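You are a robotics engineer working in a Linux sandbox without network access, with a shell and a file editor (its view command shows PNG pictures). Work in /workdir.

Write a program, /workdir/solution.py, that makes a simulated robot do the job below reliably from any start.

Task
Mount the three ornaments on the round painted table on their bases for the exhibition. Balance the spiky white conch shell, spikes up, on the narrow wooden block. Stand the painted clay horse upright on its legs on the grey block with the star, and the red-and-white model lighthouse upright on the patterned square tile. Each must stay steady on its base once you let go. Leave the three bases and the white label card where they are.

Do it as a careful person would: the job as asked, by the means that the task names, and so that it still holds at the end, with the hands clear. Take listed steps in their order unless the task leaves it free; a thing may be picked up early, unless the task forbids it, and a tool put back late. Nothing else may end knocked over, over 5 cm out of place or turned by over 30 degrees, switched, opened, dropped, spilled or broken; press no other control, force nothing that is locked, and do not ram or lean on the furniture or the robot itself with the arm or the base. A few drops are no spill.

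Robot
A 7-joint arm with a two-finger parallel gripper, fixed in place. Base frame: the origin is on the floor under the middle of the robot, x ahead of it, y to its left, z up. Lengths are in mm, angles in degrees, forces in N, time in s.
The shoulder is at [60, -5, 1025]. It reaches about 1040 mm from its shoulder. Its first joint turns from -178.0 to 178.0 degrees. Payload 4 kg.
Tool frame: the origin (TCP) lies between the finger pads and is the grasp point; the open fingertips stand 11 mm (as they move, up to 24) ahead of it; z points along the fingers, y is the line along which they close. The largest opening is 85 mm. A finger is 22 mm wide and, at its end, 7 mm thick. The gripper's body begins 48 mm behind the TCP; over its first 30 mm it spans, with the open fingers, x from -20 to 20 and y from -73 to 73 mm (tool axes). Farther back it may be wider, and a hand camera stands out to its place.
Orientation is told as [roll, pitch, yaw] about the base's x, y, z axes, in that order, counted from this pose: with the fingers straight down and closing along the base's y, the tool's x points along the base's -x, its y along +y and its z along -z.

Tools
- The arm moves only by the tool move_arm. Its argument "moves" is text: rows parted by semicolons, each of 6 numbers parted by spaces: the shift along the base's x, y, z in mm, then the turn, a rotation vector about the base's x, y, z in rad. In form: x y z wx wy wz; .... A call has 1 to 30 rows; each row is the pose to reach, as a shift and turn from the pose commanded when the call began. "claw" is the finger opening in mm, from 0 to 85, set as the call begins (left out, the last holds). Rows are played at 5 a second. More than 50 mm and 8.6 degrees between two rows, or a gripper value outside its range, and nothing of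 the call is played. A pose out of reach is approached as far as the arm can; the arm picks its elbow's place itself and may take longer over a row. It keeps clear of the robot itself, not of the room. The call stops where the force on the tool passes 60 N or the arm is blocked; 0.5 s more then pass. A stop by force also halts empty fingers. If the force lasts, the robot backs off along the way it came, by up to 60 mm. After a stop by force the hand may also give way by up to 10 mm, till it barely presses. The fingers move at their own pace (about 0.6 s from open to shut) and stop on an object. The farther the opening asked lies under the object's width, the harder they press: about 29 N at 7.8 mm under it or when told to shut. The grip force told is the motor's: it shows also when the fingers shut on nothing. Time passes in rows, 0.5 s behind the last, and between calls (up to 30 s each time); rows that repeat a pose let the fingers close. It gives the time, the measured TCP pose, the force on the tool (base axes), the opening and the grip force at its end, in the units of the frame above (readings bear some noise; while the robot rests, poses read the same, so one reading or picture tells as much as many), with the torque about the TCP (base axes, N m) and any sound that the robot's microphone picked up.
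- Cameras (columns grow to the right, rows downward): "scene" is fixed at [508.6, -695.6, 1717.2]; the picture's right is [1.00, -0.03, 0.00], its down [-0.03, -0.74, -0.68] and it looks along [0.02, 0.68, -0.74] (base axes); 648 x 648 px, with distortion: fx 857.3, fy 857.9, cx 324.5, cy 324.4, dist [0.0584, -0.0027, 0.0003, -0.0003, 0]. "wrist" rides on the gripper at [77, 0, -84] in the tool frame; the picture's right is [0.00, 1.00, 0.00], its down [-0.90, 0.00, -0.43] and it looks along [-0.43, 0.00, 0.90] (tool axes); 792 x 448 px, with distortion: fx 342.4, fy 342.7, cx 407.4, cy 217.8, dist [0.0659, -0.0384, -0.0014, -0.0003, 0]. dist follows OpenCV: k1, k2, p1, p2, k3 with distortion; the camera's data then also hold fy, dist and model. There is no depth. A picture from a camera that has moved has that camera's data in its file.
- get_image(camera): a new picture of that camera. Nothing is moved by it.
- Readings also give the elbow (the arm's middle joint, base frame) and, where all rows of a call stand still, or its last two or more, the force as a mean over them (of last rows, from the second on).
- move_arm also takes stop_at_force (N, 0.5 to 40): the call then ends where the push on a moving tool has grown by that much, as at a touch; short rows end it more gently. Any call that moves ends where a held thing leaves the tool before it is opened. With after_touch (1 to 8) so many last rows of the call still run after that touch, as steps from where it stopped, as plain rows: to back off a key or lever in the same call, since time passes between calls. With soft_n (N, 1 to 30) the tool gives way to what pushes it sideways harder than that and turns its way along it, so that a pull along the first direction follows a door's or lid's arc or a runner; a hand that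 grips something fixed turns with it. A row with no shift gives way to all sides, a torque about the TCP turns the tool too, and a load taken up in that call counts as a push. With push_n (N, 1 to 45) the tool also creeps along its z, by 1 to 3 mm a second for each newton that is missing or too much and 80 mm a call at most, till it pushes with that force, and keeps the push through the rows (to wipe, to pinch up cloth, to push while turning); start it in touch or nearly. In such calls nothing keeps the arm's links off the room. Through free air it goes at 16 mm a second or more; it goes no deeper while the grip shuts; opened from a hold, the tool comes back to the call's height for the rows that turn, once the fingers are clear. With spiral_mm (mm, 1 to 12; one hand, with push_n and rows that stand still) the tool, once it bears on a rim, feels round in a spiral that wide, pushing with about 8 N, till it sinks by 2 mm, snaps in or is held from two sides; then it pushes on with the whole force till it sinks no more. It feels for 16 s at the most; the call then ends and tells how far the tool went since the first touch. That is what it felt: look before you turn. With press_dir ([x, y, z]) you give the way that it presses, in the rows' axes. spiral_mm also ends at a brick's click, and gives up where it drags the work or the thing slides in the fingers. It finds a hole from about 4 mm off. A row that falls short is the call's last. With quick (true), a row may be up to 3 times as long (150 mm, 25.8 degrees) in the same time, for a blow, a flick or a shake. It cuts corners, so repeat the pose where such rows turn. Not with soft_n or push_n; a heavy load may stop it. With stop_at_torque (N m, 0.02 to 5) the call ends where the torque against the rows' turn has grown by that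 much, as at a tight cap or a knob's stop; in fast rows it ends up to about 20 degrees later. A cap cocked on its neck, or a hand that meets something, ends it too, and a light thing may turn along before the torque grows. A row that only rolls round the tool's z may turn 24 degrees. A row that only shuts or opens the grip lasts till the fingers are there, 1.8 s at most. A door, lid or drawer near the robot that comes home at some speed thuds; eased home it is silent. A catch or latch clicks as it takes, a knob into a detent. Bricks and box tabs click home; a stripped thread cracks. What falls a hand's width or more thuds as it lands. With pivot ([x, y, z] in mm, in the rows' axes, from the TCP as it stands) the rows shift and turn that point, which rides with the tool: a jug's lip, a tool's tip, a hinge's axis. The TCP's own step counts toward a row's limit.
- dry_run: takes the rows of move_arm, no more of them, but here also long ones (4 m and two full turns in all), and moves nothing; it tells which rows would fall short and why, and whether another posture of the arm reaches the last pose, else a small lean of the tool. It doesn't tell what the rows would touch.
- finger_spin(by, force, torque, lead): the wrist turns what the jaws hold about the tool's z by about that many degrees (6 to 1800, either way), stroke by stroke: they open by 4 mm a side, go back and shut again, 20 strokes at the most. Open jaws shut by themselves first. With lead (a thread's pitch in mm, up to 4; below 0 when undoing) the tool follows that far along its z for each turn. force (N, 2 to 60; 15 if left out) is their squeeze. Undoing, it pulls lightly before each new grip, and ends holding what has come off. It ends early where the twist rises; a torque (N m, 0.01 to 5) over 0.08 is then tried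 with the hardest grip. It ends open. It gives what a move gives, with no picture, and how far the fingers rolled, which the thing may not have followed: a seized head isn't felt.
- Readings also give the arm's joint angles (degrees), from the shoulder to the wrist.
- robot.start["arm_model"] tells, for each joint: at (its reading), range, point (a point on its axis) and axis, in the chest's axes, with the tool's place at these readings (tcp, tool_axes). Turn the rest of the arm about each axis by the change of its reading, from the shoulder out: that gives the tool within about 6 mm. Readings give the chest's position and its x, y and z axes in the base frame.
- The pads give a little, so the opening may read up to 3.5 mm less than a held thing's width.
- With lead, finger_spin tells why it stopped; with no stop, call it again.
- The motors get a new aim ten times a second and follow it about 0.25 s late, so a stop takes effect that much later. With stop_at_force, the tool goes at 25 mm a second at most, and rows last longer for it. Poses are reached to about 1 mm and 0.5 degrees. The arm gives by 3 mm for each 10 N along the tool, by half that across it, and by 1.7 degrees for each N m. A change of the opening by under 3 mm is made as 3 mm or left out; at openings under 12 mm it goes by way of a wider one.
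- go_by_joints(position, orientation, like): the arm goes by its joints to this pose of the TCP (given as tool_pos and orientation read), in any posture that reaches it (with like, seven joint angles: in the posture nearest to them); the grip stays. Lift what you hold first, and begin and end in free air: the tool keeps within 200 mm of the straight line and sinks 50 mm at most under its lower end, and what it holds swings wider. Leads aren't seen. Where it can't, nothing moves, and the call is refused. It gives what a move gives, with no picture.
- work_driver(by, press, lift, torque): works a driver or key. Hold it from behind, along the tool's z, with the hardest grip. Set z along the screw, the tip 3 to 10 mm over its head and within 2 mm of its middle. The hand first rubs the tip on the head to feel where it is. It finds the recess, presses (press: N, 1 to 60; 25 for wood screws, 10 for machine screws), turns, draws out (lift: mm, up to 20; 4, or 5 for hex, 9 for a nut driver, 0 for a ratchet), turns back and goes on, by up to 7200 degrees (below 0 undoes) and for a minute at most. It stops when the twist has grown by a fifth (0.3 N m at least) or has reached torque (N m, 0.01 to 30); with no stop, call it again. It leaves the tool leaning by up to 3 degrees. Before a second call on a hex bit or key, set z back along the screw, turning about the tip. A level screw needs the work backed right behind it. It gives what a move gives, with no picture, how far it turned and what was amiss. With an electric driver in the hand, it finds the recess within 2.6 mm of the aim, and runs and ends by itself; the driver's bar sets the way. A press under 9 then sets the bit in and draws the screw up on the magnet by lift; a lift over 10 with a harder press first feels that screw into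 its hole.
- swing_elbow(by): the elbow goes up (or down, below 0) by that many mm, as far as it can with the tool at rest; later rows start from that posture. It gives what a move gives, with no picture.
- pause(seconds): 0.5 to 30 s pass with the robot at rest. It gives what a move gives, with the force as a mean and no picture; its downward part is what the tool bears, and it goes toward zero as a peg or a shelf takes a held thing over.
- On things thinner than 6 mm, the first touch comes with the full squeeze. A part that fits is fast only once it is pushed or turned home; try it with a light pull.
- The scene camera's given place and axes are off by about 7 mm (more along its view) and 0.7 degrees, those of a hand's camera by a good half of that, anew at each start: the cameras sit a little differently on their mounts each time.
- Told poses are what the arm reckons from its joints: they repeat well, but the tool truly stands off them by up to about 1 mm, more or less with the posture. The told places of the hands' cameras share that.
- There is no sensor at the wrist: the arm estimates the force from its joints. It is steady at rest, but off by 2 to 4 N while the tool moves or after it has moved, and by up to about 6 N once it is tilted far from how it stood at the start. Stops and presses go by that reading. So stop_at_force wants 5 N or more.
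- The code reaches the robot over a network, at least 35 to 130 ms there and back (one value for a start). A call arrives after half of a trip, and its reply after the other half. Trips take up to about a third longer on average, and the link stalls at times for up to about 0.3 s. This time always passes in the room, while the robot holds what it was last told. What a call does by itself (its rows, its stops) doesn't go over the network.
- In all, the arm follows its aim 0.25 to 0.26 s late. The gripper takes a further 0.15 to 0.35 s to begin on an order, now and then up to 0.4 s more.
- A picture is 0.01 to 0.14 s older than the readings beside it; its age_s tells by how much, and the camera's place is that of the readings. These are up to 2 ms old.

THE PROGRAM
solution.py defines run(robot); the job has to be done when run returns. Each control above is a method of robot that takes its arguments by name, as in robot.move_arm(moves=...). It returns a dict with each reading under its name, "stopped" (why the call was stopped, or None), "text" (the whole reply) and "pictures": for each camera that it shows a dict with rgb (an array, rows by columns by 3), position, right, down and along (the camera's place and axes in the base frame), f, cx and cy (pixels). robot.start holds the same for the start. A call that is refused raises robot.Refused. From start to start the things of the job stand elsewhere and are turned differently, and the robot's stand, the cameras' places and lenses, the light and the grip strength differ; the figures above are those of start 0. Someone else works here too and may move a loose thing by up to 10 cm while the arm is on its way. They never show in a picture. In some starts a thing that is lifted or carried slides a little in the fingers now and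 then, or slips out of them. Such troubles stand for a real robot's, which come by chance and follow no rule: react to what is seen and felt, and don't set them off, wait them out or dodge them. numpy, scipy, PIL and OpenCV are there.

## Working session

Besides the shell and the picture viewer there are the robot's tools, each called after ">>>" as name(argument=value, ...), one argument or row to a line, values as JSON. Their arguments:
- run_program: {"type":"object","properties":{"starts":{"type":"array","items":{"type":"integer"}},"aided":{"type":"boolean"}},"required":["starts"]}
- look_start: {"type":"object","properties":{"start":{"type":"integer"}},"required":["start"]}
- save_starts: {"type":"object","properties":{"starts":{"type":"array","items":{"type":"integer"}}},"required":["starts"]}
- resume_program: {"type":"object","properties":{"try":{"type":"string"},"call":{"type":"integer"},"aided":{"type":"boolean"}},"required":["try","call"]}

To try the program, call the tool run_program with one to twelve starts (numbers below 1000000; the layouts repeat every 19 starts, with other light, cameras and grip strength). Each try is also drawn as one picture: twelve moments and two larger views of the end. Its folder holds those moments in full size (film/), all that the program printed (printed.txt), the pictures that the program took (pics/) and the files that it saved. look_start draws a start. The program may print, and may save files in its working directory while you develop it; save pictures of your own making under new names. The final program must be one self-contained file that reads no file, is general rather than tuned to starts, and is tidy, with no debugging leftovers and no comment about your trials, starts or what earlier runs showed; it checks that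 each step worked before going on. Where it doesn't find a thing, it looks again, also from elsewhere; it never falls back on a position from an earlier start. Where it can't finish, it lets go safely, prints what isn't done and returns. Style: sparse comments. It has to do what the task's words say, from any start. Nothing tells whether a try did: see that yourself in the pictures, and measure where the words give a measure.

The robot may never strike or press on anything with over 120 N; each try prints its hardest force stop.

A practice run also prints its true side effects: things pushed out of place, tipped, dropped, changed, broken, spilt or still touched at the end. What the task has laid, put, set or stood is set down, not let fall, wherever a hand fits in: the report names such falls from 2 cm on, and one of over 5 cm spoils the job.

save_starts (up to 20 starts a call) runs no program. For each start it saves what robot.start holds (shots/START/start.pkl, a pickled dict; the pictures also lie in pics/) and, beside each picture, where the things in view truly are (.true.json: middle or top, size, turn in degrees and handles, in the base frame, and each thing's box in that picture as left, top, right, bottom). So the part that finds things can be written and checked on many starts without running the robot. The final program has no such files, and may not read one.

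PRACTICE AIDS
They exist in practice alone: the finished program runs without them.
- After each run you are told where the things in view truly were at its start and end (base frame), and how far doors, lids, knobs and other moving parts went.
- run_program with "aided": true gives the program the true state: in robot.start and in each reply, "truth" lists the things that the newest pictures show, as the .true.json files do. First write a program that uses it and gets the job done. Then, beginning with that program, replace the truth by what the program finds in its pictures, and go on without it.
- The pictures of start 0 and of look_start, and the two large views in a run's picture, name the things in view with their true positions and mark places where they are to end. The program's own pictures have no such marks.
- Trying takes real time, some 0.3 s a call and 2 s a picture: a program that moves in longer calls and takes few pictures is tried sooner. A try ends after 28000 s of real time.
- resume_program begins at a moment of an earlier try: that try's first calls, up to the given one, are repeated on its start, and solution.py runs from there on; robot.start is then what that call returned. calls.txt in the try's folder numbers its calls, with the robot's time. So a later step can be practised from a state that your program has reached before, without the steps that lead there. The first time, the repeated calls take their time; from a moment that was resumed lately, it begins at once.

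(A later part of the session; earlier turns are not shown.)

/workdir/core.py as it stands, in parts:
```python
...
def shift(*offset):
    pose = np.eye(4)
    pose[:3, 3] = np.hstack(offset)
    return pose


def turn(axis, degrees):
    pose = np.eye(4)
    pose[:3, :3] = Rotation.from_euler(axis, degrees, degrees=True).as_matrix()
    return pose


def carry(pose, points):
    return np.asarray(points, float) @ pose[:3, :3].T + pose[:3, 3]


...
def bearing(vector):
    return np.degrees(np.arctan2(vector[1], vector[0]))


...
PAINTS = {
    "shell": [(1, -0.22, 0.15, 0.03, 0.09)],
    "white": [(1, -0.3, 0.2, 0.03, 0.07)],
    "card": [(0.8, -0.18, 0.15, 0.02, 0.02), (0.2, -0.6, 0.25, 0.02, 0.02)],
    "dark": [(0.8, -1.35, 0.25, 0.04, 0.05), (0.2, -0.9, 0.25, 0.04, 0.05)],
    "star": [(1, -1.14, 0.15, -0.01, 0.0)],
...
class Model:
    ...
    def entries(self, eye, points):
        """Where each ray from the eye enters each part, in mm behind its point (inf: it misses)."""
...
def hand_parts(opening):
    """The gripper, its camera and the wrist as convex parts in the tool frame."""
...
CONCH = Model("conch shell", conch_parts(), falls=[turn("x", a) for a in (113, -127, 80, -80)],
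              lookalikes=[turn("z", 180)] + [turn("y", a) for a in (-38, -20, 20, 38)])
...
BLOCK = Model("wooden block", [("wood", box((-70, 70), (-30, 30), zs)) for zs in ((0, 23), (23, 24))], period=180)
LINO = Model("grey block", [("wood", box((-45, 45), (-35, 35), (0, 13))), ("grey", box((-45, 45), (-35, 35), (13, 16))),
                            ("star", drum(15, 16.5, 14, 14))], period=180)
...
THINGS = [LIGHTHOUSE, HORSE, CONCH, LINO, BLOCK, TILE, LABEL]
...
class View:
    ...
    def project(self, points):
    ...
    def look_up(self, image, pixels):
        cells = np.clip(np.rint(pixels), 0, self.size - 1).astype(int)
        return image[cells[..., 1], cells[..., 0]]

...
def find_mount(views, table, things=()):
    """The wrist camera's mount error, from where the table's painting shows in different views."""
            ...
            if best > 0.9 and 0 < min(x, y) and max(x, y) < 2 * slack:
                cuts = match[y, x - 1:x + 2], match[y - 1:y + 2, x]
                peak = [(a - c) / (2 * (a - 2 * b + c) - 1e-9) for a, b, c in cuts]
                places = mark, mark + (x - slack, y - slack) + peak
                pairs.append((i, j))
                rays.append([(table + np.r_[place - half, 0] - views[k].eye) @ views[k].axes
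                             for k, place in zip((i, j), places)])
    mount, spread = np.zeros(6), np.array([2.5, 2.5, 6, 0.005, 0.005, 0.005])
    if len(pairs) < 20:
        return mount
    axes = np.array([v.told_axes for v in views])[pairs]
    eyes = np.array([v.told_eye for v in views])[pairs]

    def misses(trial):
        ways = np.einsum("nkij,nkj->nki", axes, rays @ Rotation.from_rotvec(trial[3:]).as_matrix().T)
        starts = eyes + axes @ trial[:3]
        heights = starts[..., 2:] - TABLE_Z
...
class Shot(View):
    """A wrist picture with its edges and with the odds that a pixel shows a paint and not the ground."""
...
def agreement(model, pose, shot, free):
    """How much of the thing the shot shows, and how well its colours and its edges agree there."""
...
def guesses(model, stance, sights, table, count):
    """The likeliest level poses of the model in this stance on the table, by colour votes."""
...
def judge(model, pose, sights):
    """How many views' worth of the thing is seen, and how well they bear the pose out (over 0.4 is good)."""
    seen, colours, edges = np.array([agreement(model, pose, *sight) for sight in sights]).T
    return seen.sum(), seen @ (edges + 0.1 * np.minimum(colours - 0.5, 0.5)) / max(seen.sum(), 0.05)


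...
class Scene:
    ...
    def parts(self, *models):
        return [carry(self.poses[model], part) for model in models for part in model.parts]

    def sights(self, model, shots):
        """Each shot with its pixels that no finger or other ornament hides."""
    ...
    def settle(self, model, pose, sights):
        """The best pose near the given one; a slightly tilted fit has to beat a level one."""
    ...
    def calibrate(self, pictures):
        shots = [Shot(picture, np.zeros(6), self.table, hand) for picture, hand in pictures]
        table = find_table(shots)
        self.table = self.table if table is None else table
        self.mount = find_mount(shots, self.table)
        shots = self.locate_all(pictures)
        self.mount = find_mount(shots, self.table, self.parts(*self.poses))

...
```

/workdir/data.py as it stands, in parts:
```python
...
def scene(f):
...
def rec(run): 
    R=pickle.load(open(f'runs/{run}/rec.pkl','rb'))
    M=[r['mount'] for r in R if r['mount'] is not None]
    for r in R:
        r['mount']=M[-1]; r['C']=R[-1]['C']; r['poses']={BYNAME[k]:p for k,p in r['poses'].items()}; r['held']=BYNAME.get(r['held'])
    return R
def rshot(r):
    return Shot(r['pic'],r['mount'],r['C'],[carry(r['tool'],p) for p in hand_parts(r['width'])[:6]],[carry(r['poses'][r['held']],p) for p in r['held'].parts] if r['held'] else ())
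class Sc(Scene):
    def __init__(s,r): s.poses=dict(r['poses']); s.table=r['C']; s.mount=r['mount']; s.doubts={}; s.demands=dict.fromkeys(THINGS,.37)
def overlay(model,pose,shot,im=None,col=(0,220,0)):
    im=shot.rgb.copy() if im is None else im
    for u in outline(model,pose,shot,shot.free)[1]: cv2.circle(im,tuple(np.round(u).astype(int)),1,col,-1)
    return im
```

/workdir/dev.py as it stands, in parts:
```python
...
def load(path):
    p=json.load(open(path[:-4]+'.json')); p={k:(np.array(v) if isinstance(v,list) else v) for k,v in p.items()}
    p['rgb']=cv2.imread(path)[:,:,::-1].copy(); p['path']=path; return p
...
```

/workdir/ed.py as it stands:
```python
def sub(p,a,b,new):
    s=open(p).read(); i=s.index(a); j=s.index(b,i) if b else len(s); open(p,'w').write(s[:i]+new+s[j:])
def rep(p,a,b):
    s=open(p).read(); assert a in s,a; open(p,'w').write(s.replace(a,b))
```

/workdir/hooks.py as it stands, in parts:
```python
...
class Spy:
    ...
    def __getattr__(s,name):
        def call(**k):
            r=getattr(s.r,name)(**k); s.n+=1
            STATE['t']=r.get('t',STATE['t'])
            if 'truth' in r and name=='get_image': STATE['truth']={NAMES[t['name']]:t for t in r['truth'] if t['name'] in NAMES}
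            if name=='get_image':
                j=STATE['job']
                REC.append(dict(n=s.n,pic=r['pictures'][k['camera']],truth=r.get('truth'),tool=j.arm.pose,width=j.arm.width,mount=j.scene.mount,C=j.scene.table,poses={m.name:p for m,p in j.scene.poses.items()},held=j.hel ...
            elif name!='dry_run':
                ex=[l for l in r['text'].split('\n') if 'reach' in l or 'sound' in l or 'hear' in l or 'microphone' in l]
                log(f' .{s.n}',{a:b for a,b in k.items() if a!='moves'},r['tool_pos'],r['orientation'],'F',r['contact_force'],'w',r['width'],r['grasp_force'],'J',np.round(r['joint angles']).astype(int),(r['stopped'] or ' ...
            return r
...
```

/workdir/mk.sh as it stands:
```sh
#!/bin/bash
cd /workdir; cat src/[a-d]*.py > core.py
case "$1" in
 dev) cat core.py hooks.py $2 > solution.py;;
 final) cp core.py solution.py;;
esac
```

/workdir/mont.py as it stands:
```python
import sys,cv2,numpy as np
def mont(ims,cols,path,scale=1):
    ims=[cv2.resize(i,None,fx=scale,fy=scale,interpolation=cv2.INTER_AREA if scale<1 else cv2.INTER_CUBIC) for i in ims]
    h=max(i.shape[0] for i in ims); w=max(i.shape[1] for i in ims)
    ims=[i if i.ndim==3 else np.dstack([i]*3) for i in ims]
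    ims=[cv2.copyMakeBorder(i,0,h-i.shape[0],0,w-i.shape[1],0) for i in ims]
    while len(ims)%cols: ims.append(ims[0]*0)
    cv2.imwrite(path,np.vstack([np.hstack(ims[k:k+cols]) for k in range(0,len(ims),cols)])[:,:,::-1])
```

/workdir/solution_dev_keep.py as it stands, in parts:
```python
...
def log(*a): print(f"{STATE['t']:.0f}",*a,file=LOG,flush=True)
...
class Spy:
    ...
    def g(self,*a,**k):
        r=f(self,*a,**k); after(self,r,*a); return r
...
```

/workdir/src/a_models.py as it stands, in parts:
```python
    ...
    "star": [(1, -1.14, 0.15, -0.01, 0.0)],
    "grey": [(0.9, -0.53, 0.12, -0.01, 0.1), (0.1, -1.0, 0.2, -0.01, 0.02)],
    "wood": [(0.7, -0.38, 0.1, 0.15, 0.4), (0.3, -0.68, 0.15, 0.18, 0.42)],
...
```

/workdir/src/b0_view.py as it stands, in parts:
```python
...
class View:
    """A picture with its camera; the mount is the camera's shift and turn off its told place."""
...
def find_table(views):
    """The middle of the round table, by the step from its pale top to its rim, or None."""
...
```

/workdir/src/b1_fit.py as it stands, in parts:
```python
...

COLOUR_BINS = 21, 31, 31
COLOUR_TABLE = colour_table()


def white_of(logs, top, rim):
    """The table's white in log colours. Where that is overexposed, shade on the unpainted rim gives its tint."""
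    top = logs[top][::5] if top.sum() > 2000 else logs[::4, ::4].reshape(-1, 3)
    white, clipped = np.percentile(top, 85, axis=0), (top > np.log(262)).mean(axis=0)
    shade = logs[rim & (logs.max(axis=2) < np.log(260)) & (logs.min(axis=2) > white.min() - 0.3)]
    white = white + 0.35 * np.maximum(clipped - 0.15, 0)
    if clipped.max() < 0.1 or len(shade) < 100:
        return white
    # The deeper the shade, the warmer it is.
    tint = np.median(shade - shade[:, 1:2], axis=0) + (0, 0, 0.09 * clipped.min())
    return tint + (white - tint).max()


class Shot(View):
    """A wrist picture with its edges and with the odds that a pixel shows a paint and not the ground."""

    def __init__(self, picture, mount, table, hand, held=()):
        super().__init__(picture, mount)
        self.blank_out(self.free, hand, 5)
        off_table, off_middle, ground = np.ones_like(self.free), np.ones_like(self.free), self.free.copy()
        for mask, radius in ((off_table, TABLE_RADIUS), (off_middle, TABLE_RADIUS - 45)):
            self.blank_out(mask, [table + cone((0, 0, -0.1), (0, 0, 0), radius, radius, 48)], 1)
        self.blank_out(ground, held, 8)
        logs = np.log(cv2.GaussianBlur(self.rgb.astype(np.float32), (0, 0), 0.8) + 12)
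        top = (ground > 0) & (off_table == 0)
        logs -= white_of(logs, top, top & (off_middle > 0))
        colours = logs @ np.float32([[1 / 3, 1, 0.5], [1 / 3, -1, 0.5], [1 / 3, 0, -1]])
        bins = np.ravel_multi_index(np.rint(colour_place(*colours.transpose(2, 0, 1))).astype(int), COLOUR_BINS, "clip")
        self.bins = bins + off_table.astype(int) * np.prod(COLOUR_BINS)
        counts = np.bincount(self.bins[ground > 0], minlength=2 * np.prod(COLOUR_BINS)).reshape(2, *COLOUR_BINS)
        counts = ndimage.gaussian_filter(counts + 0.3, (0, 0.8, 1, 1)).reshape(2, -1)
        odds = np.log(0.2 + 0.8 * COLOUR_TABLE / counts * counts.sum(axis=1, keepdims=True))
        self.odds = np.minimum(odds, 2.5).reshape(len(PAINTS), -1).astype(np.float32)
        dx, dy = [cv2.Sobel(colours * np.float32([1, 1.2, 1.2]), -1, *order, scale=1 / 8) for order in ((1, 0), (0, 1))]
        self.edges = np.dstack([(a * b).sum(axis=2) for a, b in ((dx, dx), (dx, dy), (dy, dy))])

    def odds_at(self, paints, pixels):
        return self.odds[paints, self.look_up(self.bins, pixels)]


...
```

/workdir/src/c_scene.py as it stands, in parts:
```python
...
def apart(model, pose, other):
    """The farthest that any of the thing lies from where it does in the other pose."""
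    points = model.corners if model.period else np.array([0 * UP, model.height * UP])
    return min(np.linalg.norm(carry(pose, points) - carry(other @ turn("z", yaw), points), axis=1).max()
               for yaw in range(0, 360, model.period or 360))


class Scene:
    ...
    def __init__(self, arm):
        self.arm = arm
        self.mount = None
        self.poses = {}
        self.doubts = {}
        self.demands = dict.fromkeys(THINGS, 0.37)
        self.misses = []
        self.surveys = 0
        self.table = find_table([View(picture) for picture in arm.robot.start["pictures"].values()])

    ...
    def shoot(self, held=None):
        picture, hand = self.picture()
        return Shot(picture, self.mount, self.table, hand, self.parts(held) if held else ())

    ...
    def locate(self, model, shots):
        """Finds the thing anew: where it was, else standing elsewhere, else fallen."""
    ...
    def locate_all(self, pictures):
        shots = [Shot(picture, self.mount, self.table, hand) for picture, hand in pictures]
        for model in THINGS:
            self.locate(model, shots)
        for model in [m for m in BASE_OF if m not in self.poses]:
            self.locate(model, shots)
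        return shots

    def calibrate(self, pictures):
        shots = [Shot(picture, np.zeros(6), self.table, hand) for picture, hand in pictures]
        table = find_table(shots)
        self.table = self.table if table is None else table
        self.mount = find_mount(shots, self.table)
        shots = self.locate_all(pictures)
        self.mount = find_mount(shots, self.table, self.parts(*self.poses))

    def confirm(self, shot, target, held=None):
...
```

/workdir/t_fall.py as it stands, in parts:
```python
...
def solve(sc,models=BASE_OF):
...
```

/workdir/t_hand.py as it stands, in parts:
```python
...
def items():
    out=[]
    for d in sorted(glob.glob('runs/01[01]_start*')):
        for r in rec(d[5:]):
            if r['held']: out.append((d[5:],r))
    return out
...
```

View /workdir/v_a.png

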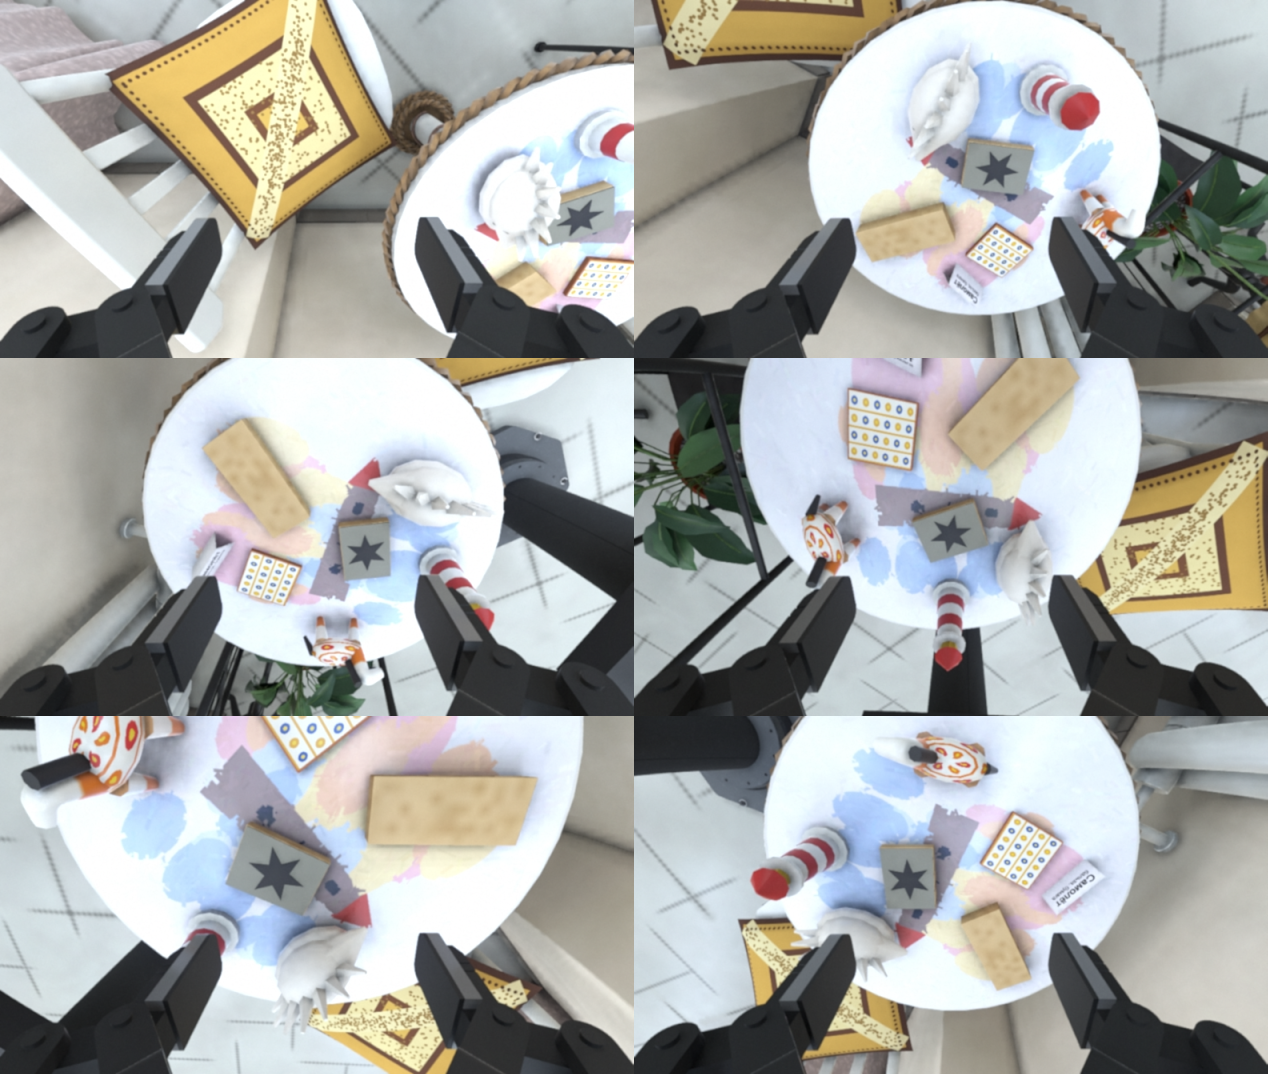

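```bash
cd /workdir && export OMP_NUM_THREADS=1 OPENBLAS_NUM_THREADS=1 && cat >> data.py <<'E'
import json
CAM=np.eye(4); CAM[:3,:3]=np.array([[0,1,0],[-.9026,0,-.4305],[-.4305,0,.9026]]).T; CAM[:3,3]=77,0,-84
def pics(run,width=85):
    out=[]
    for f in sorted(glob.glob(f'runs/{run}/pics/*wrist.png'))[1:]:
        p=json.load(open(f[:-3]+'json')); p['rgb']=cv2.imread(f)[:,:,::-1].copy(); p['n']=int(os.path.basename(f)[:3])
        c=np.eye(4); c[:3,:3]=View(p).told_axes; c[:3,3]=p['position']; p['tool']=c@np.linalg.inv(CAM)
        out.append((p,[carry(p['tool'],q) for q in hand_parts(width)[:6]]))
    return out
class Off(Scene):
    def __init__(s,P):
        s.poses={}; s.doubts={}; s.demands=dict.fromkeys(THINGS,.37); s.misses=[]; s.mount=None
        s.table=find_table([View(p) for p,_ in P[:5]])
def shots_from(sc,P): return [Shot(p,sc.mount,sc.table,h) for p,h in P]
E
cat > t_323.py <<'E'
from data import *
P=pics('030_start323'); sc=Off(P); sc.calibrate(P[:5]); print(sc.mount[:3],np.degrees(sc.mount[3:]),sc.table,[m.name for m in sc.poses])
true=shift(586.5,-60,705)@turn('z',180)
for k in (0,5,10):
    shots=shots_from(sc,P[k:k+5]); si=sc.sights(CONCH,shots)
    p=sc.settle(CONCH,true,si); print(p[:3,3],np.round(judge(CONCH,p,si),2),[np.round(agreement(CONCH,p,*s),2).tolist() for s in si])
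    print([np.r_[g[:2,3],bearing(g[:3,0])].round().tolist() for g in guesses(CONCH,np.eye(4),si,sc.table,8)])
    if k==0:
        ims=[]
        for s,f in si:
            o=s.odds[list(PAINTS).index('shell')][s.bins]; ims.append(overlay(CONCH,p,s,np.dstack([np.clip(128+o*50,0,255).astype(np.uint8)]*3)))
        mont(ims,2,'v_a.png',.7)
E
python3 t_323.py
```

```text
[ 3.43  3.28 -1.17] [0.17 0.02 0.1 ] [686.  61. 705.] ['lighthouse', 'clay horse', 'grey block', 'wooden block', 'tile', 'label card']
[585.38 -60.46 705.  ] [4.61 0.31] [[1.0, -0.68, 0.27], [1.0, -0.12, 0.38], [0.97, 1.51, 0.47], [1.0, -0.12, 0.3], [0.64, 0.22, 0.38]]
[[591.0, -64.0, 20.0], [591.0, -59.0, -170.0], [611.0, -74.0, 130.0], [651.0, -39.0, -160.0], [646.0, -39.0, 30.0], [616.0, 206.0, 160.0], [636.0, 191.0, 170.0], [491.0, 46.0, 10.0]]
[585.67 -60.61 705.  ] [4.67 0.26] [[0.83, -0.8, 0.28], [1.0, 0.04, 0.4], [0.83, 0.21, 0.31], [1.0, -0.48, 0.23], [1.0, 0.26, 0.38]]
[[591.0, -64.0, 20.0], [601.0, -84.0, 60.0], [591.0, -59.0, -170.0], [636.0, -84.0, 110.0], [636.0, -79.0, -60.0], [596.0, -64.0, -120.0], [501.0, 36.0, 150.0], [496.0, 41.0, -60.0]]
[585.14 -60.58 705.  ] [4.64 0.29] [[1.0, 0.64, 0.48], [1.0, -0.59, 0.23], [1.0, -0.19, 0.31], [0.7, 0.96, 0.46], [0.94, -0.8, 0.28]]
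[[591.0, -64.0, 20.0], [591.0, -59.0, -170.0], [926.0, 51.0, 30.0], [926.0, 51.0, -70.0], [926.0, 56.0, -130.0], [926.0, 56.0, 130.0], [611.0, 206.0, 180.0], [626.0, -84.0, 100.0]]
```

View /workdir/v_a.png

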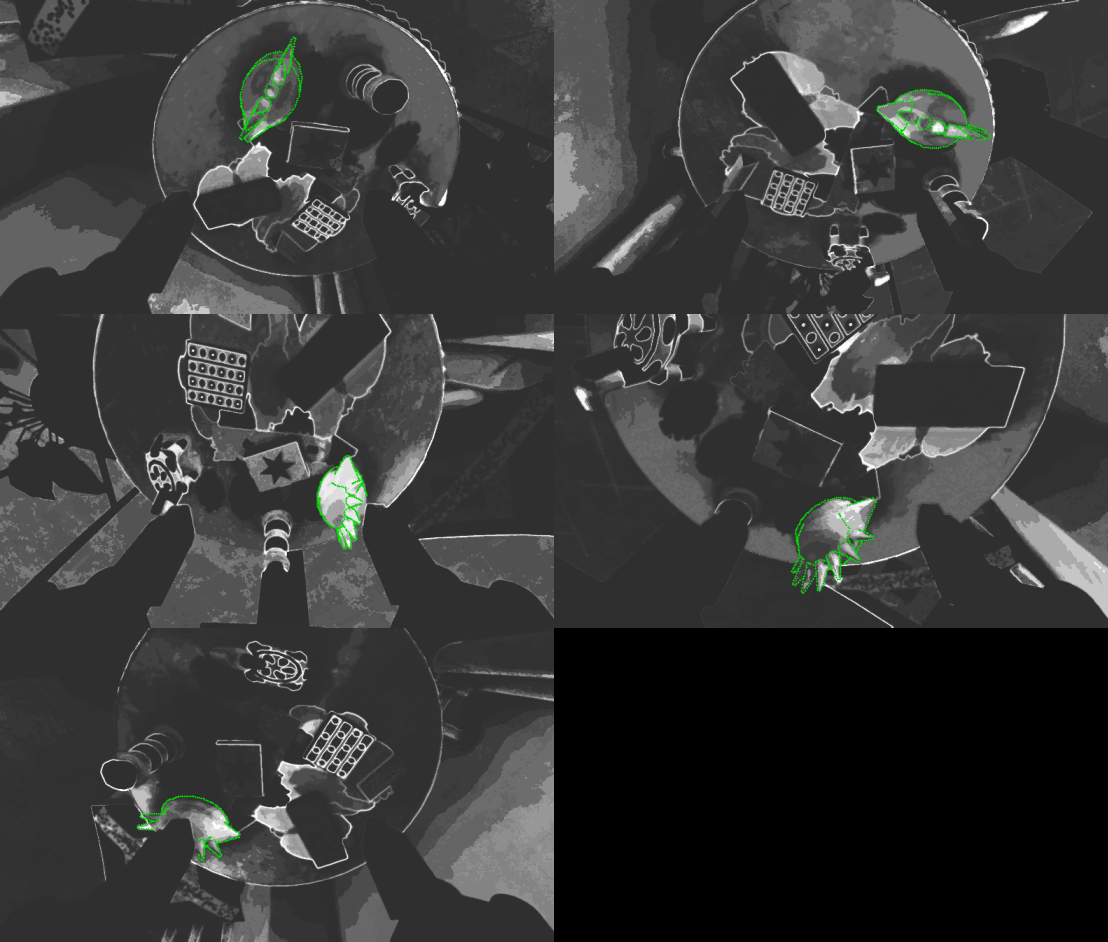

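```bash
cd /workdir && export OMP_NUM_THREADS=1 OPENBLAS_NUM_THREADS=1 && cat > t_w2.py <<'E'
from data import *
import core,sys
W=[]; _w=core.white_of
def spy(logs,top,rim):
    w=_w(logs,top,rim); t=logs[top]; W.append((w,(t>np.log(262)).mean(0),np.percentile(t,85,axis=0),logs.copy(),top,rim)); return w
core.white_of=spy
M=np.float32([[1 / 3, 1, 0.5], [1 / 3, -1, 0.5], [1 / 3, 0, -1]])
def inside(m,p,s,f,paint):
    eye=carry(np.linalg.inv(p),s.eye); rays=eye-m.skin; k=np.flatnonzero(((rays*m.normals).sum(1)/np.linalg.norm(rays,axis=1)>.4)&(m.skin_paints==list(PAINTS).index(paint)))
    k=k[m.entries(eye,m.skin[k]).min(1)>-1]; px=s.project(carry(p,m.skin[k])); return px[s.look_up(f,px)>0]
for run,true in (('030_start323',shift(586.5,-60,705)@turn('z',180)),('029_start304',None)):
    P=pics(run); sc=Off(P); sc.calibrate(P[:5]); W.clear(); shots=shots_from(sc,P[:5])
    if true is not None: sc.poses[CONCH]=true
    for i,(s,w) in enumerate(zip(shots,W)):
        out=[]
        for m,pa in ((CONCH,'shell'),(LINO,'grey'),(BLOCK,'wood')):
            px=inside(m,sc.poses[m],s,sc.sights(m,[s])[0][1],pa); out.append(np.median((s.look_up(w[3],px)-w[0])@M,axis=0))
        l=w[3]; sh=l[w[5]&(l.max(2)<np.log(260))&(l.min(2)>w[2].min()-.3)]
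        print(np.exp(w[0]).round()-12,w[1],np.exp(w[2]).round()-12,len(sh),np.median(sh@M,0)[1:],*out)
E
python3 t_w2.py; cat t_over.py; cat stat.sh
```

```text
[276. 285. 299.] [0.21 0.39 0.58] [252. 255. 255.] 1775 [-0.03 -0.04] [-0.2   0.01  0.03] [-0.59 -0.01  0.04] [-0.46  0.13  0.33]
[270. 281. 295.] [0.22 0.38 0.55] [253. 255. 255.] 3208 [-0.04 -0.05] [-0.21  0.02  0.05] [-0.57 -0.01  0.05] [-0.41  0.13  0.33]
[234. 247. 269.] [0.   0.1  0.27] [234. 246. 255.] 10849 [-0.05 -0.1 ] [-0.23  0.03  0.08] [-0.53  0.    0.08] [-0.37  0.15  0.37]
[263. 271. 281.] [0.17 0.25 0.41] [251. 255. 255.] 4494 [-0.03 -0.03] [-0.28  0.01  0.02] [-0.58 -0.02  0.03] [-0.36  0.12  0.31]
[270. 280. 289.] [0.02 0.22 0.5 ] [242. 254. 255.] 3642 [-0.04 -0.05] [-0.36  0.02  0.03] [-0.62 -0.01  0.03] [-0.41  0.13  0.31]
[237. 235. 246.] [0.   0.   0.08] [237. 235. 246.] 30073 [ 0.01 -0.03] [-0.25  0.03  0.1 ] [-0.57  0.01  0.11] [-0.44  0.16  0.41]
[279. 273. 287.] [0.4  0.32 0.44] [254. 254. 254.] 5474 [ 0.02 -0.01] [-0.34  0.02  0.09] [-0.61  0.    0.11] [-0.41  0.14  0.39]
[237. 234. 243.] [0.   0.   0.02] [237. 234. 243.] 23318 [ 0.01 -0.03] [-0.26  0.03  0.09] [-0.56  0.01  0.1 ] [-0.35  0.15  0.38]
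[231. 225. 234.] [0.   0.   0.03] [231. 225. 234.] 30396 [ 0.01 -0.03] [-0.24  0.03  0.09] [-0.56  0.    0.1 ] [-0.33  0.13  0.36]
[223. 220. 229.] [0. 0. 0.] [223. 220. 229.] 36671 [ 0.01 -0.03] [-0.22  0.03  0.09] [-0.6   0.01  0.1 ] [-0.41  0.15  0.4 ]
from data import *
from t_stress import degrade
import multiprocessing as mp,sys
def one(a):
    run,kind=a
    cv2.setNumThreads(0); R=rec(run); rng=np.random.default_rng(0); rs=R[:5]; T={}
    for r in R[::-1]+rs: T.update(true_poses(r['truth']))
    shots=[rshot(dict(r,pic=dict(r['pic'],rgb=degrade(r['pic']['rgb'],kind,rng)))) for r in rs]
    sc=Sc(R[-1]); sc.poses=dict(T); o=[]
    for m in THINGS:
        si=sc.sights(m,shots); G=guesses(m,np.eye(4),si,sc.table,30); per=180 if m is CONCH else m.period or 1
        rank=next((i for i,g in enumerate(G) if np.linalg.norm((g-T[m])[:2,3])<14 and abs(wrap(bearing(g[:3,0])-bearing(T[m][:3,0]),per))<25),99)
        p=fit(m,T[m],si,LEVEL,slacks=(3,2,1)); s,c,e=np.array([agreement(m,p,*x) for x in si]).T
        o.append(f'{m.name[:3]} {rank:2d} c{s@c/s.sum():4.1f} e{s@e/s.sum():.2f}')
    return f'{run[9:]} {kind[:5]:5} '+'|'.join(o)
if __name__=='__main__':
    with mp.Pool(2) as p: print('\n'.join(p.map(one,[(r,k) for r in ('023_start117','023_start123','023_start114','023_start115','019_start102') for k in ('none','bright','cast')],1)))
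#!/bin/bash
python3 - "$@" <<'P'
import sys,re,glob,collections,numpy as np
S=collections.defaultdict(list)
for n in sys.argv[1:]:
  for f in glob.glob(f'/workdir/runs/{n}_start*/log.txt'):
    for l in open(f):
        m=re.match(r'(\d+) S (.*?) \[(.*?)\] \[(.*?)\](?: true \[(.*?)\])?',l)
        if m:
            v=[float(x) for x in m[3].split()]; sc=[float(x) for x in m[4].split(',')]
            e=np.hypot(*(np.array(v[:2])-[float(x) for x in m[5].split(',')])) if m[5] else 0
            S[m[2]].append((sc[1]*min(1,sc[0]/.6),sc[0],e,f.split('/')[3],m[1]))
        elif 'MISSING' in l: print(f,l.strip())
for k,v in S.items():
    v.sort(); print(k,len(v),'median',round(v[len(v)//2][0],2),[(round(a,2),b,d[9:],t) for a,b,c,d,t in v[:4]],'maxerr',round(max(x[2] for x in v),1))
P
```

```bash
cd /workdir && export OMP_NUM_THREADS=1 OPENBLAS_NUM_THREADS=1 && cat t_stress.py | head -20; cat > t_w3.py <<'E'
from data import *
import core,sys,multiprocessing as mp
W=[]; _w=core.white_of
def spy(logs,top,rim):
    w=_w(logs,top,rim); t=logs[top]; W.append((w,(t>np.log(262)).mean(0),np.percentile(t,85,axis=0),logs.copy())); return w
core.white_of=spy
M=np.float32([[1 / 3, 1, 0.5], [1 / 3, -1, 0.5], [1 / 3, 0, -1]])
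def inside(m,p,s,f,paint,top):
    eye=carry(np.linalg.inv(p),s.eye); rays=eye-m.skin; k=np.flatnonzero(((rays*m.normals).sum(1)/np.linalg.norm(rays,axis=1)>.4)&(m.skin_paints==list(PAINTS).index(paint))&(m.normals[:,2]>top))
    k=k[m.entries(eye,m.skin[k]).min(1)>-1]; px=s.project(carry(p,m.skin[k])); return px[s.look_up(f,px)>0]
def one(run):
    cv2.setNumThreads(0); R=rec(run); sc=Sc(R[5]); W.clear(); shots=[rshot(r) for r in R[:5]]; rows=[]
    for s,w in zip(shots,W):
        out=[w[1].max(),*(w[2]@M)]
        for m,pa,top in ((LINO,'grey',.9),(BLOCK,'wood',.9),(CONCH,'shell',-1)):
            px=inside(m,sc.poses[m],s,sc.sights(m,[s])[0][1],pa,top); out+=list(np.median(s.look_up(w[3],px)@M,axis=0)) if len(px)>30 else [np.nan]*3
        rows.append(out)
    return np.array(rows)
runs=[f.split('/')[1] for f in sorted(glob.glob('runs/019_*/rec.pkl')+glob.glob('runs/023_*/rec.pkl')+glob.glob('runs/025_*/rec.pkl')+glob.glob('runs/027_*/rec.pkl'))]
with mp.Pool(2) as p: A=np.array(p.map(one,runs))
ok=A[...,0]<.08
for nm,c in (('lino',4),('wood',7),('conch',10)):
    d=(A[...,c:c+3]-A[...,1:4]); d[~ok]=np.nan; m=np.nanmedian(d,1); print(nm,np.nanmean(m,0).round(3).tolist(),np.nanstd(m,0).round(3).tolist(),np.nanstd(d-m[:,None],(0,1)).round(3).tolist())
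for nm,c in (('lino',4),('wood',7)):
    d=np.nanmedian(A[...,10:13]-A[...,c:c+3],1); print('conch-',nm,d.mean(0).round(3).tolist(),d.std(0).round(3).tolist())
T=np.nanmedian(np.where(ok[...,None],A[...,1:4],np.nan),1); L=np.nanmedian(A[...,4:7],1); g=~np.isnan(T[:,0])
print('tint range',np.nanmin(T,0),np.nanmax(T,0),np.polyfit(T[g,2],L[g,2],1),np.polyfit(T[g,1],L[g,1],1),'clipped',np.percentile(A[...,0],[50,75,90,100]))
E
python3 t_w3.py 2>&1 | grep -v -i warn
```

```text
from data import *
import multiprocessing as mp,sys
def degrade(rgb,kind,rng):
    x=rgb.astype(np.float32)
    if kind=='bright': x*=1.13
    if kind=='dark': x=x*.6+rng.normal(size=x.shape)*3
    if kind=='blur': x=cv2.GaussianBlur(x,(0,0),1.1)
    if kind=='noise': x+=rng.normal(size=x.shape)*7
    if kind=='cast': x*=[1.08,1,.9]
    return np.clip(x,0,255).astype(np.uint8)
def one(a):
    run,kind=a
    cv2.setNumThreads(0); R=rec(run); rng=np.random.default_rng(0); rs=R[:5]; T={}; t=time.time()
    for r in R[::-1]+rs: T.update(true_poses(r['truth']))
    P=[(dict(r['pic'],rgb=degrade(r['pic']['rgb'],kind,rng)),[carry(r['tool'],p) for p in hand_parts(r['width'])[:6]]) for r in rs]
    sc=Sc(R[-1]); sc.poses={}; sc.calibrate(P); shots=sc.locate_all(P); o=[]
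    for m in THINGS:
        if m not in sc.poses: o.append(m.name[:5]+' MISSING'); continue
        e=apart(m,sc.poses[m],T[m]); s=judge(m,sc.poses[m],sc.sights(m,shots))[1]
        if e>6 or s<.47: o.append(f'{m.name[:5]} e{e:.0f} {s:.2f}')
  d=(A[...,c:c+3]-A[...,1:4]); d[~ok]=np.nan; m=np.nanmedian(d,1); print(nm,np.nanmean(m,0).round(3).tolist(),np.nanstd(m,0).round(3).tolist(),np.nanstd(d-m[:,None],(0,1)).round(3).tolist())
  T=np.nanmedian(np.where(ok[...,None],A[...,1:4],np.nan),1); L=np.nanmedian(A[...,4:7],1); g=~np.isnan(T[:,0])
lino [-0.551, 0.003, 0.094] [0.023, 0.006, 0.009] [0.019, 0.007, 0.006]
wood [-0.381, 0.148, 0.386] [0.024, 0.006, 0.014] [0.032, 0.007, 0.012]
conch [-0.223, 0.029, 0.088] [0.021, 0.005, 0.008] [0.037, 0.007, 0.007]
conch- lino [0.317, 0.026, -0.006] [0.025, 0.002, 0.003]
conch- wood [0.147, -0.118, -0.295] [0.023, 0.002, 0.008]
tint range [ 5.18 -0.11 -0.19] [5.54 0.1  0.05] [1.03 0.1 ] [1.01 0.  ] clipped [0.01 0.12 0.35 0.59]
```

```bash
cd /workdir && export OMP_NUM_THREADS=1 OPENBLAS_NUM_THREADS=1 && python3 - <<'E'
from ed import *
p='src/b1_fit.py'
sub(p,'def white_of(','class Shot(View):','''def white_of(logs, top, rim, tint):
    """The table's white in log colours, given the camera's tint or None."""
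    top = logs[top][::5] if top.sum() > 2000 else logs[::4, ::4].reshape(-1, 3)
    white, clipped = np.percentile(top, 85, axis=0), (top > np.log(262)).mean(axis=0)
    shade = logs[rim & (logs.max(axis=2) < np.log(260)) & (logs.min(axis=2) > white.min() - 0.3)]
    white = white + 0.35 * np.maximum(clipped - 0.15, 0)
    if tint is None and clipped.max() > 0.1 and len(shade) > 100:
        # Overexposure hides the tint, but shade on the unpainted rim shows it roughly.
        tint = np.median(shade - shade[:, 1:2], axis=0) + (0, 0, 0.09 * clipped.min())
    return white if tint is None else tint + (white - tint).max()


def find_tint(pose, sights):
    """The camera's tint in log colours, from the top of the grey block at that pose."""
    top = carry(pose, LINO.skin[LINO.skin_paints == list(PAINTS).index("grey")])
    top = top[top[:, 2] > top[:, 2].max() - 0.1]
    logs = np.vstack([shot.look_up(shot.logs, shot.project(top))[shot.look_up(free, shot.project(top)) > 0]
                      for shot, free in sights])
    return np.median(logs - logs[:, 1:2], axis=0) - np.linalg.solve(COLOUR_AXES, (0, *PAINTS["grey"][0][3:]))


''')
rep(p,'''COLOUR_BINS = 21, 31, 31
''','''COLOUR_AXES = np.float32([[1 / 3, 1 / 3, 1 / 3], [1, -1, 0], [0.5, 0.5, -1]])
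COLOUR_BINS = 21, 31, 31
''')
rep(p,'def __init__(self, picture, mount, table, hand, held=()):','def __init__(self, picture, mount, tint, table, hand, held=()):')
sub(p,'        logs = np.log(cv2.GaussianBlur(self.rgb','        bins = np.ravel_multi','''        self.logs = np.log(cv2.GaussianBlur(self.rgb.astype(np.float32), (0, 0), 0.8) + 12)
        top = (ground > 0) & (off_table == 0)
        colours = (self.logs - np.float32(white_of(self.logs, top, top & (off_middle > 0), tint))) @ COLOUR_AXES.T
''')
rep('src/a_models.py','(0.9, -0.53, 0.12, -0.01, 0.1)','(0.9, -0.53, 0.12, 0.0, 0.095)')
p='src/c_scene.py'
rep(p,'        self.mount = None\n','        self.mount = self.tint = None\n')
rep(p,'Shot(picture, self.mount, self.table, hand, self','Shot(picture, self.mount, self.tint, self.table, hand, self')
rep(p,'[Shot(picture, self.mount, self.table, hand) for','[Shot(picture, self.mount, self.tint, self.table, hand) for')
rep(p,'[Shot(picture, np.zeros(6), self.table, hand) for','[Shot(picture, np.zeros(6), None, self.table, hand) for')
rep(p,'''            self.locate(model, shots)
        return shots
''','''            self.locate(model, shots)
        if self.tint is None and LINO in self.poses:
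            self.tint = find_tint(self.poses[LINO], self.sights(LINO, shots))
        return shots
''')
rep('data.py',"Shot(p,sc.mount,sc.table,h)","Shot(p,sc.mount,sc.tint,sc.table,h)")
rep('data.py',"s.misses=[]; s.mount=None","s.misses=[]; s.mount=s.tint=None")
rep('data.py',"Shot(r['pic'],r['mount'],r['C'],","Shot(r['pic'],r['mount'],r.get('tint'),r['C'],")
rep('data.py',"s.mount=r['mount']; s.doubts","s.mount=r['mount']; s.tint=r.get('tint'); s.doubts")
rep('hooks.py',"mount=j.scene.mount,","mount=j.scene.mount,tint=j.scene.tint,")
E
./mk.sh; python3 t_323.py; cat > t_st2.py <<'E'
from data import *
import multiprocessing as mp,sys
K={'none':(1,1,1,0,0),'blue':(.98,1.06,1.18,.8,0),'warm':(1.2,1.1,1,.8,0),'green':(1.05,1.16,1.05,.6,3),'over':(1.17,1.17,1.17,1,0),'dark':(.6,.6,.66,1,4)}
def degrade(rgb,k,rng):
    x=rgb.astype(np.float32)*np.float32(k[:3])
    if k[3]: x=cv2.GaussianBlur(x,(0,0),k[3])
    return np.clip(x+rng.normal(size=x.shape)*k[4],0,255).astype(np.uint8)
def one(a):
    run,kind=a; cv2.setNumThreads(0); rng=np.random.default_rng(0); P=pics(run)[:5]
    ref=f'runs/{run}/ref.pkl'
    P=[(dict(p,rgb=degrade(p['rgb'],K[kind],rng)),h) for p,h in P]
    sc=Off(P)
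    if sc.table is None: return f'{run} {kind} NO TABLE'
    sc.calibrate(P); first=[m.name[:3] for m in THINGS if m not in sc.poses]; shots=sc.locate_all(P); o=[]
    if kind=='none' and not os.path.exists(ref): pickle.dump({m.name:p for m,p in sc.poses.items()},open(ref,'wb'))
    T=pickle.load(open(ref,'rb'))
    for m in THINGS:
        if m not in sc.poses: o.append(m.name[:3]+' MISS'); continue
        e=apart(m,sc.poses[m],T[m.name]) if m.name in T else -1; s=judge(m,sc.poses[m],sc.sights(m,shots))[1]
        o.append(f'{m.name[:3]} {s:.2f}'+(f' E{e:.0f}' if abs(e)>5 or e<0 else ''))
    return f'{run[9:]} {kind:5} '+' '.join(o)+f' {first or ""}'
if __name__=='__main__':
    jobs=[(r,k) for k in sys.argv[1].split(',') for r in sys.argv[2:]]
    with mp.Pool(2) as p:
        for l in p.imap(one,jobs): print(l,flush=True)
E
time python3 t_st2.py none $(cd runs; ls -d 029_* 030_*)
```

```text
[ 3.43  3.28 -1.17] [0.17 0.02 0.1 ] [686.  61. 705.] ['lighthouse', 'clay horse', 'grey block', 'wooden block', 'tile', 'label card']
[585.31 -60.6  705.  ] [4.61 0.48] [[1.0, 0.36, 0.42], [1.0, 0.54, 0.48], [0.97, 1.46, 0.47], [1.0, 0.84, 0.43], [0.64, 1.21, 0.48]]
[[586.0, -64.0, 10.0], [591.0, -59.0, -170.0], [606.0, -74.0, 90.0], [636.0, 191.0, 170.0], [631.0, 191.0, -10.0], [601.0, 206.0, 180.0], [606.0, 201.0, -10.0], [491.0, 41.0, 10.0]]
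[585.55 -60.52 705.  ] [4.67 0.46] [[0.84, 0.39, 0.45], [1.0, 1.21, 0.51], [0.83, 1.07, 0.43], [1.0, 0.37, 0.34], [1.0, 0.76, 0.46]]
[[591.0, -64.0, 10.0], [591.0, -59.0, -170.0], [611.0, -69.0, 130.0], [621.0, 201.0, 180.0], [501.0, 56.0, -80.0], [496.0, 46.0, 0.0], [616.0, 201.0, 0.0], [496.0, 46.0, 160.0]]
[585.25 -60.56 705.  ] [4.64 0.46] [[1.0, 0.87, 0.51], [1.0, -0.02, 0.33], [1.0, 0.8, 0.41], [0.7, 1.24, 0.48], [0.94, 0.71, 0.51]]
[[591.0, -64.0, 10.0], [591.0, -59.0, 180.0], [616.0, 206.0, 180.0], [616.0, 201.0, 0.0], [496.0, 21.0, 60.0], [491.0, 31.0, -120.0], [631.0, 201.0, -90.0], [636.0, 191.0, 90.0]]
300 none  lig 0.67 cla 0.60 con 0.60 gre 0.70 woo 0.92 til 0.70 lab 0.65 
301 none  lig 0.69 cla 0.57 con 0.60 gre 0.72 woo 0.94 til 0.73 lab 0.69 
302 none  lig 0.66 cla 0.56 con 0.59 gre 0.77 woo 0.91 til 0.67 lab 0.65 
303 none  lig 0.65 cla 0.58 con 0.57 gre 0.69 woo 0.93 til 0.63 lab 0.70 
304 none  lig 0.57 cla 0.54 con 0.58 gre 0.75 woo 0.86 til 0.66 lab 0.60 
305 none  lig 0.66 cla 0.61 con 0.60 gre 0.75 woo 0.95 til 0.69 lab 0.65 
306 none  lig 0.65 cla 0.64 con 0.59 gre 0.72 woo 0.93 til 0.70 lab 0.59 
307 none  lig 0.66 cla 0.61 con 0.55 gre 0.75 woo 0.94 til 0.69 lab 0.61 
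308 none  lig 0.63 cla 0.57 con 0.60 gre 0.77 woo 0.94 til 0.70 lab 0.70 
309 none  lig 0.59 cla 0.57 con 0.56 gre 0.73 woo 0.88 til 0.64 lab 0.65 
310 none  lig 0.68 cla 0.56 con 0.59 gre 0.76 woo 0.95 til 0.68 lab 0.66 
311 none  lig 0.65 cla 0.57 con 0.58 gre 0.66 woo 0.92 til 0.69 lab 0.62 
312 none  lig 0.62 cla 0.57 con 0.60 gre 0.75 woo 0.93 til 0.67 lab 0.66 
313 none  lig 0.62 cla 0.57 con 0.62 gre 0.77 woo 0.95 til 0.74 lab 0.66 
314 none  lig 0.62 cla 0.56 con 0.56 gre 0.74 woo 0.88 til 0.60 lab 0.59 
315 none  lig 0.62 cla 0.66 con 0.63 gre 0.74 woo 0.93 til 0.72 lab 0.72 
316 none  lig 0.61 cla 0.61 con 0.58 gre 0.75 woo 0.94 til 0.69 lab 0.69 
317 none  lig 0.66 cla 0.61 con 0.61 gre 0.76 woo 0.95 til 0.69 lab 0.60 
318 none  lig 0.66 cla 0.59 con 0.63 gre 0.75 woo 0.92 til 0.75 lab 0.63 
319 none  lig 0.69 cla 0.59 con 0.62 gre 0.75 woo 0.91 til 0.73 lab 0.67 
320 none  lig 0.68 cla 0.59 con 0.61 gre 0.71 woo 0.94 til 0.75 lab 0.70 
321 none  lig 0.67 cla 0.56 con 0.60 gre 0.75 woo 0.92 til 0.70 lab 0.69 
322 none  lig 0.66 cla 0.60 con 0.61 gre 0.73 woo 0.95 til 0.70 lab 0.71 
323 none  lig 0.54 cla 0.56 con 0.48 gre 0.74 woo 0.88 til 0.53 lab 0.60 ['con']
real	6m25.184s
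user	11m35.236s
sys	0m1.171s
```

```bash
cd /workdir && export OMP_NUM_THREADS=1 OPENBLAS_NUM_THREADS=1 && timeout 560 python3 t_st2.py blue,warm,green,over,dark 029_start304 029_start309 030_start314 029_start307
```

```text
304 blue  lig 0.53 E7 cla 0.49 E8 con 0.50 E7 gre 0.54 woo 0.56 til 0.46 lab MISS ['con', 'til', 'lab']
309 blue  lig 0.56 cla 0.54 con 0.51 gre 0.70 woo 0.87 til 0.56 lab 0.60 
314 blue  lig 0.59 cla 0.52 con 0.51 gre 0.72 woo 0.87 til 0.53 lab 0.55 
307 blue  lig 0.63 cla 0.58 con 0.51 gre 0.72 woo 0.93 til 0.60 lab 0.57 ['con', 'lab']
304 warm  lig 0.56 cla 0.49 con 0.51 gre 0.74 woo 0.84 til 0.50 lab 0.46 ['til', 'lab']
309 warm  lig 0.57 cla 0.48 con 0.48 gre 0.70 woo 0.87 til 0.46 lab 0.53 
314 warm  lig 0.59 cla 0.51 con 0.52 gre 0.71 woo 0.87 til 0.54 lab 0.56 
307 warm  lig 0.63 cla 0.55 con 0.50 gre 0.72 woo 0.92 til 0.66 lab 0.59 
304 green lig 0.55 cla 0.52 con 0.55 gre 0.73 woo 0.84 til 0.58 lab 0.53 
309 green lig 0.58 cla 0.56 con 0.53 gre 0.70 woo 0.86 til 0.60 lab 0.60 
314 green lig 0.59 cla 0.54 con 0.54 gre 0.71 woo 0.85 til 0.57 lab 0.55 
307 green lig 0.63 cla 0.59 con 0.53 gre 0.72 woo 0.92 til 0.62 lab 0.54 
304 over  lig 0.51 cla 0.47 con 0.47 gre 0.72 woo 0.84 til 0.50 lab 0.43 ['lab']
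309 over  lig 0.56 cla 0.49 con 0.47 gre 0.68 woo 0.86 til 0.48 lab 0.53 
314 over  lig 0.57 cla 0.49 con 0.48 gre 0.70 woo 0.87 til 0.53 lab 0.53 
307 over  lig 0.61 cla 0.54 con 0.39 gre 0.70 woo 0.91 til 0.50 lab 0.52 ['con']
304 dark  lig 0.53 cla 0.47 con 0.50 gre 0.65 woo 0.75 til 0.57 lab 0.49 
309 dark  lig 0.54 cla 0.51 con 0.49 gre 0.62 woo 0.78 til 0.56 lab 0.53 
314 dark  lig 0.55 cla 0.48 con 0.49 gre 0.61 woo 0.78 til 0.51 lab 0.47 
307 dark  lig 0.59 cla 0.55 con 0.49 gre 0.61 woo 0.84 til 0.61 lab 0.50 
```

```bash
cd /workdir && export OMP_NUM_THREADS=1 OPENBLAS_NUM_THREADS=1 && cat > t_m3.py <<'E'
import core
src=open('core.py').read().replace("    if len(pairs) < 20:","    print('pairs',len(pairs),end=' ')\n    if len(pairs) < 20:")
exec(src,core.__dict__)
from t_st2 import *
for run,kinds in (('029_start304',('none','blue','over','warm')),('030_start323',('none','over','blue'))):
  for kind in kinds:
    rng=np.random.default_rng(0); P=[(dict(p,rgb=degrade(p['rgb'],K[kind],rng)),h) for p,h in pics(run)[:5]]; sc=Off(P)
    shots=[Shot(p,np.zeros(6),None,sc.table,h) for p,h in P]; T={BYNAME[k]:v for k,v in pickle.load(open(f'runs/{run}/ref.pkl','rb')).items()}; sc.poses=T
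    t=find_table(shots); a=find_mount(shots,t); b=find_mount(shots,t,sc.parts(*T))
    print(run,kind,t,a[:3],np.degrees(a[3:]),b[:3],np.degrees(b[3:]))
    if run[-1]=='4' and kind=='blue': mont([s.rgb for s in shots[:4]],2,'v_a.png',.6)
E
python3 t_m3.py
```

```text
pairs 1156 pairs 897 029_start304 none [683.  61. 705.] [ 4.36 -0.51  7.14] [-0.61 -0.13  0.05] [3.69 3.37 0.02] [-0.53 -0.05  0.18]
pairs 1098 pairs 657 029_start304 blue [683.  61. 705.] [ 4.34 -0.53  7.2 ] [-0.61 -0.13  0.06] [ 3.67  3.41 -0.04] [-0.52 -0.05  0.24]
pairs 1034 pairs 629 029_start304 over [683.  61. 705.] [ 4.26 -0.45  7.05] [-0.6  -0.12  0.11] [3.77 3.02 0.32] [-0.58 -0.06  0.29]
pairs 1002 pairs 712 029_start304 warm [683.  61. 705.] [ 4.21 -0.44  7.09] [-0.59 -0.11  0.1 ] [3.68 3.09 0.21] [-0.57 -0.04  0.22]
pairs 1338 pairs 1392 030_start323 none [686.  61. 705.] [ 3.41  3.46 -1.7 ] [0.21 0.04 0.04] [ 3.37  3.12 -1.  ] [0.15 0.03 0.09]
pairs 1162 pairs 918 030_start323 over [683.  61. 705.] [ 3.27  3.75 -2.1 ] [ 0.27  0.09 -0.21] [ 3.17  3.46 -1.24] [0.18 0.07 0.07]
pairs 1223 pairs 1131 030_start323 blue [683.  61. 705.] [ 3.36  3.32 -2.19] [ 0.19  0.07 -0.06] [ 3.36  3.17 -0.98] [0.15 0.03 0.08]
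```

```bash
cd /workdir && export OMP_NUM_THREADS=1 OPENBLAS_NUM_THREADS=1 && python3 - <<'E'
from ed import *
rep('src/c_scene.py','''        shots = self.locate_all(pictures)
        self.mount = find_mount(shots, self.table, self.parts(*self.poses))
''','''        for _ in range(2):
            self.mount = find_mount(self.locate_all(pictures), self.table, self.parts(*self.poses))
            if len(self.poses) == len(THINGS):
                break
''')
E
./mk.sh dev; timeout 500 python3 t_st2.py blue,over 029_start304 030_start323
```

```text
304 blue  lig 0.53 cla 0.49 con 0.50 gre 0.74 woo 0.85 til 0.56 lab 0.51 ['lab']
323 blue  lig MISS cla 0.30 con MISS gre MISS woo 0.42 til 0.37 lab MISS ['lig', 'cla', 'con', 'gre', 'til', 'lab']
304 over  lig 0.51 cla 0.47 con 0.47 gre 0.72 woo 0.84 til 0.50 lab 0.43 
323 over  lig 0.50 cla 0.44 con MISS gre 0.71 woo 0.85 til MISS lab MISS ['con', 'til', 'lab']
```

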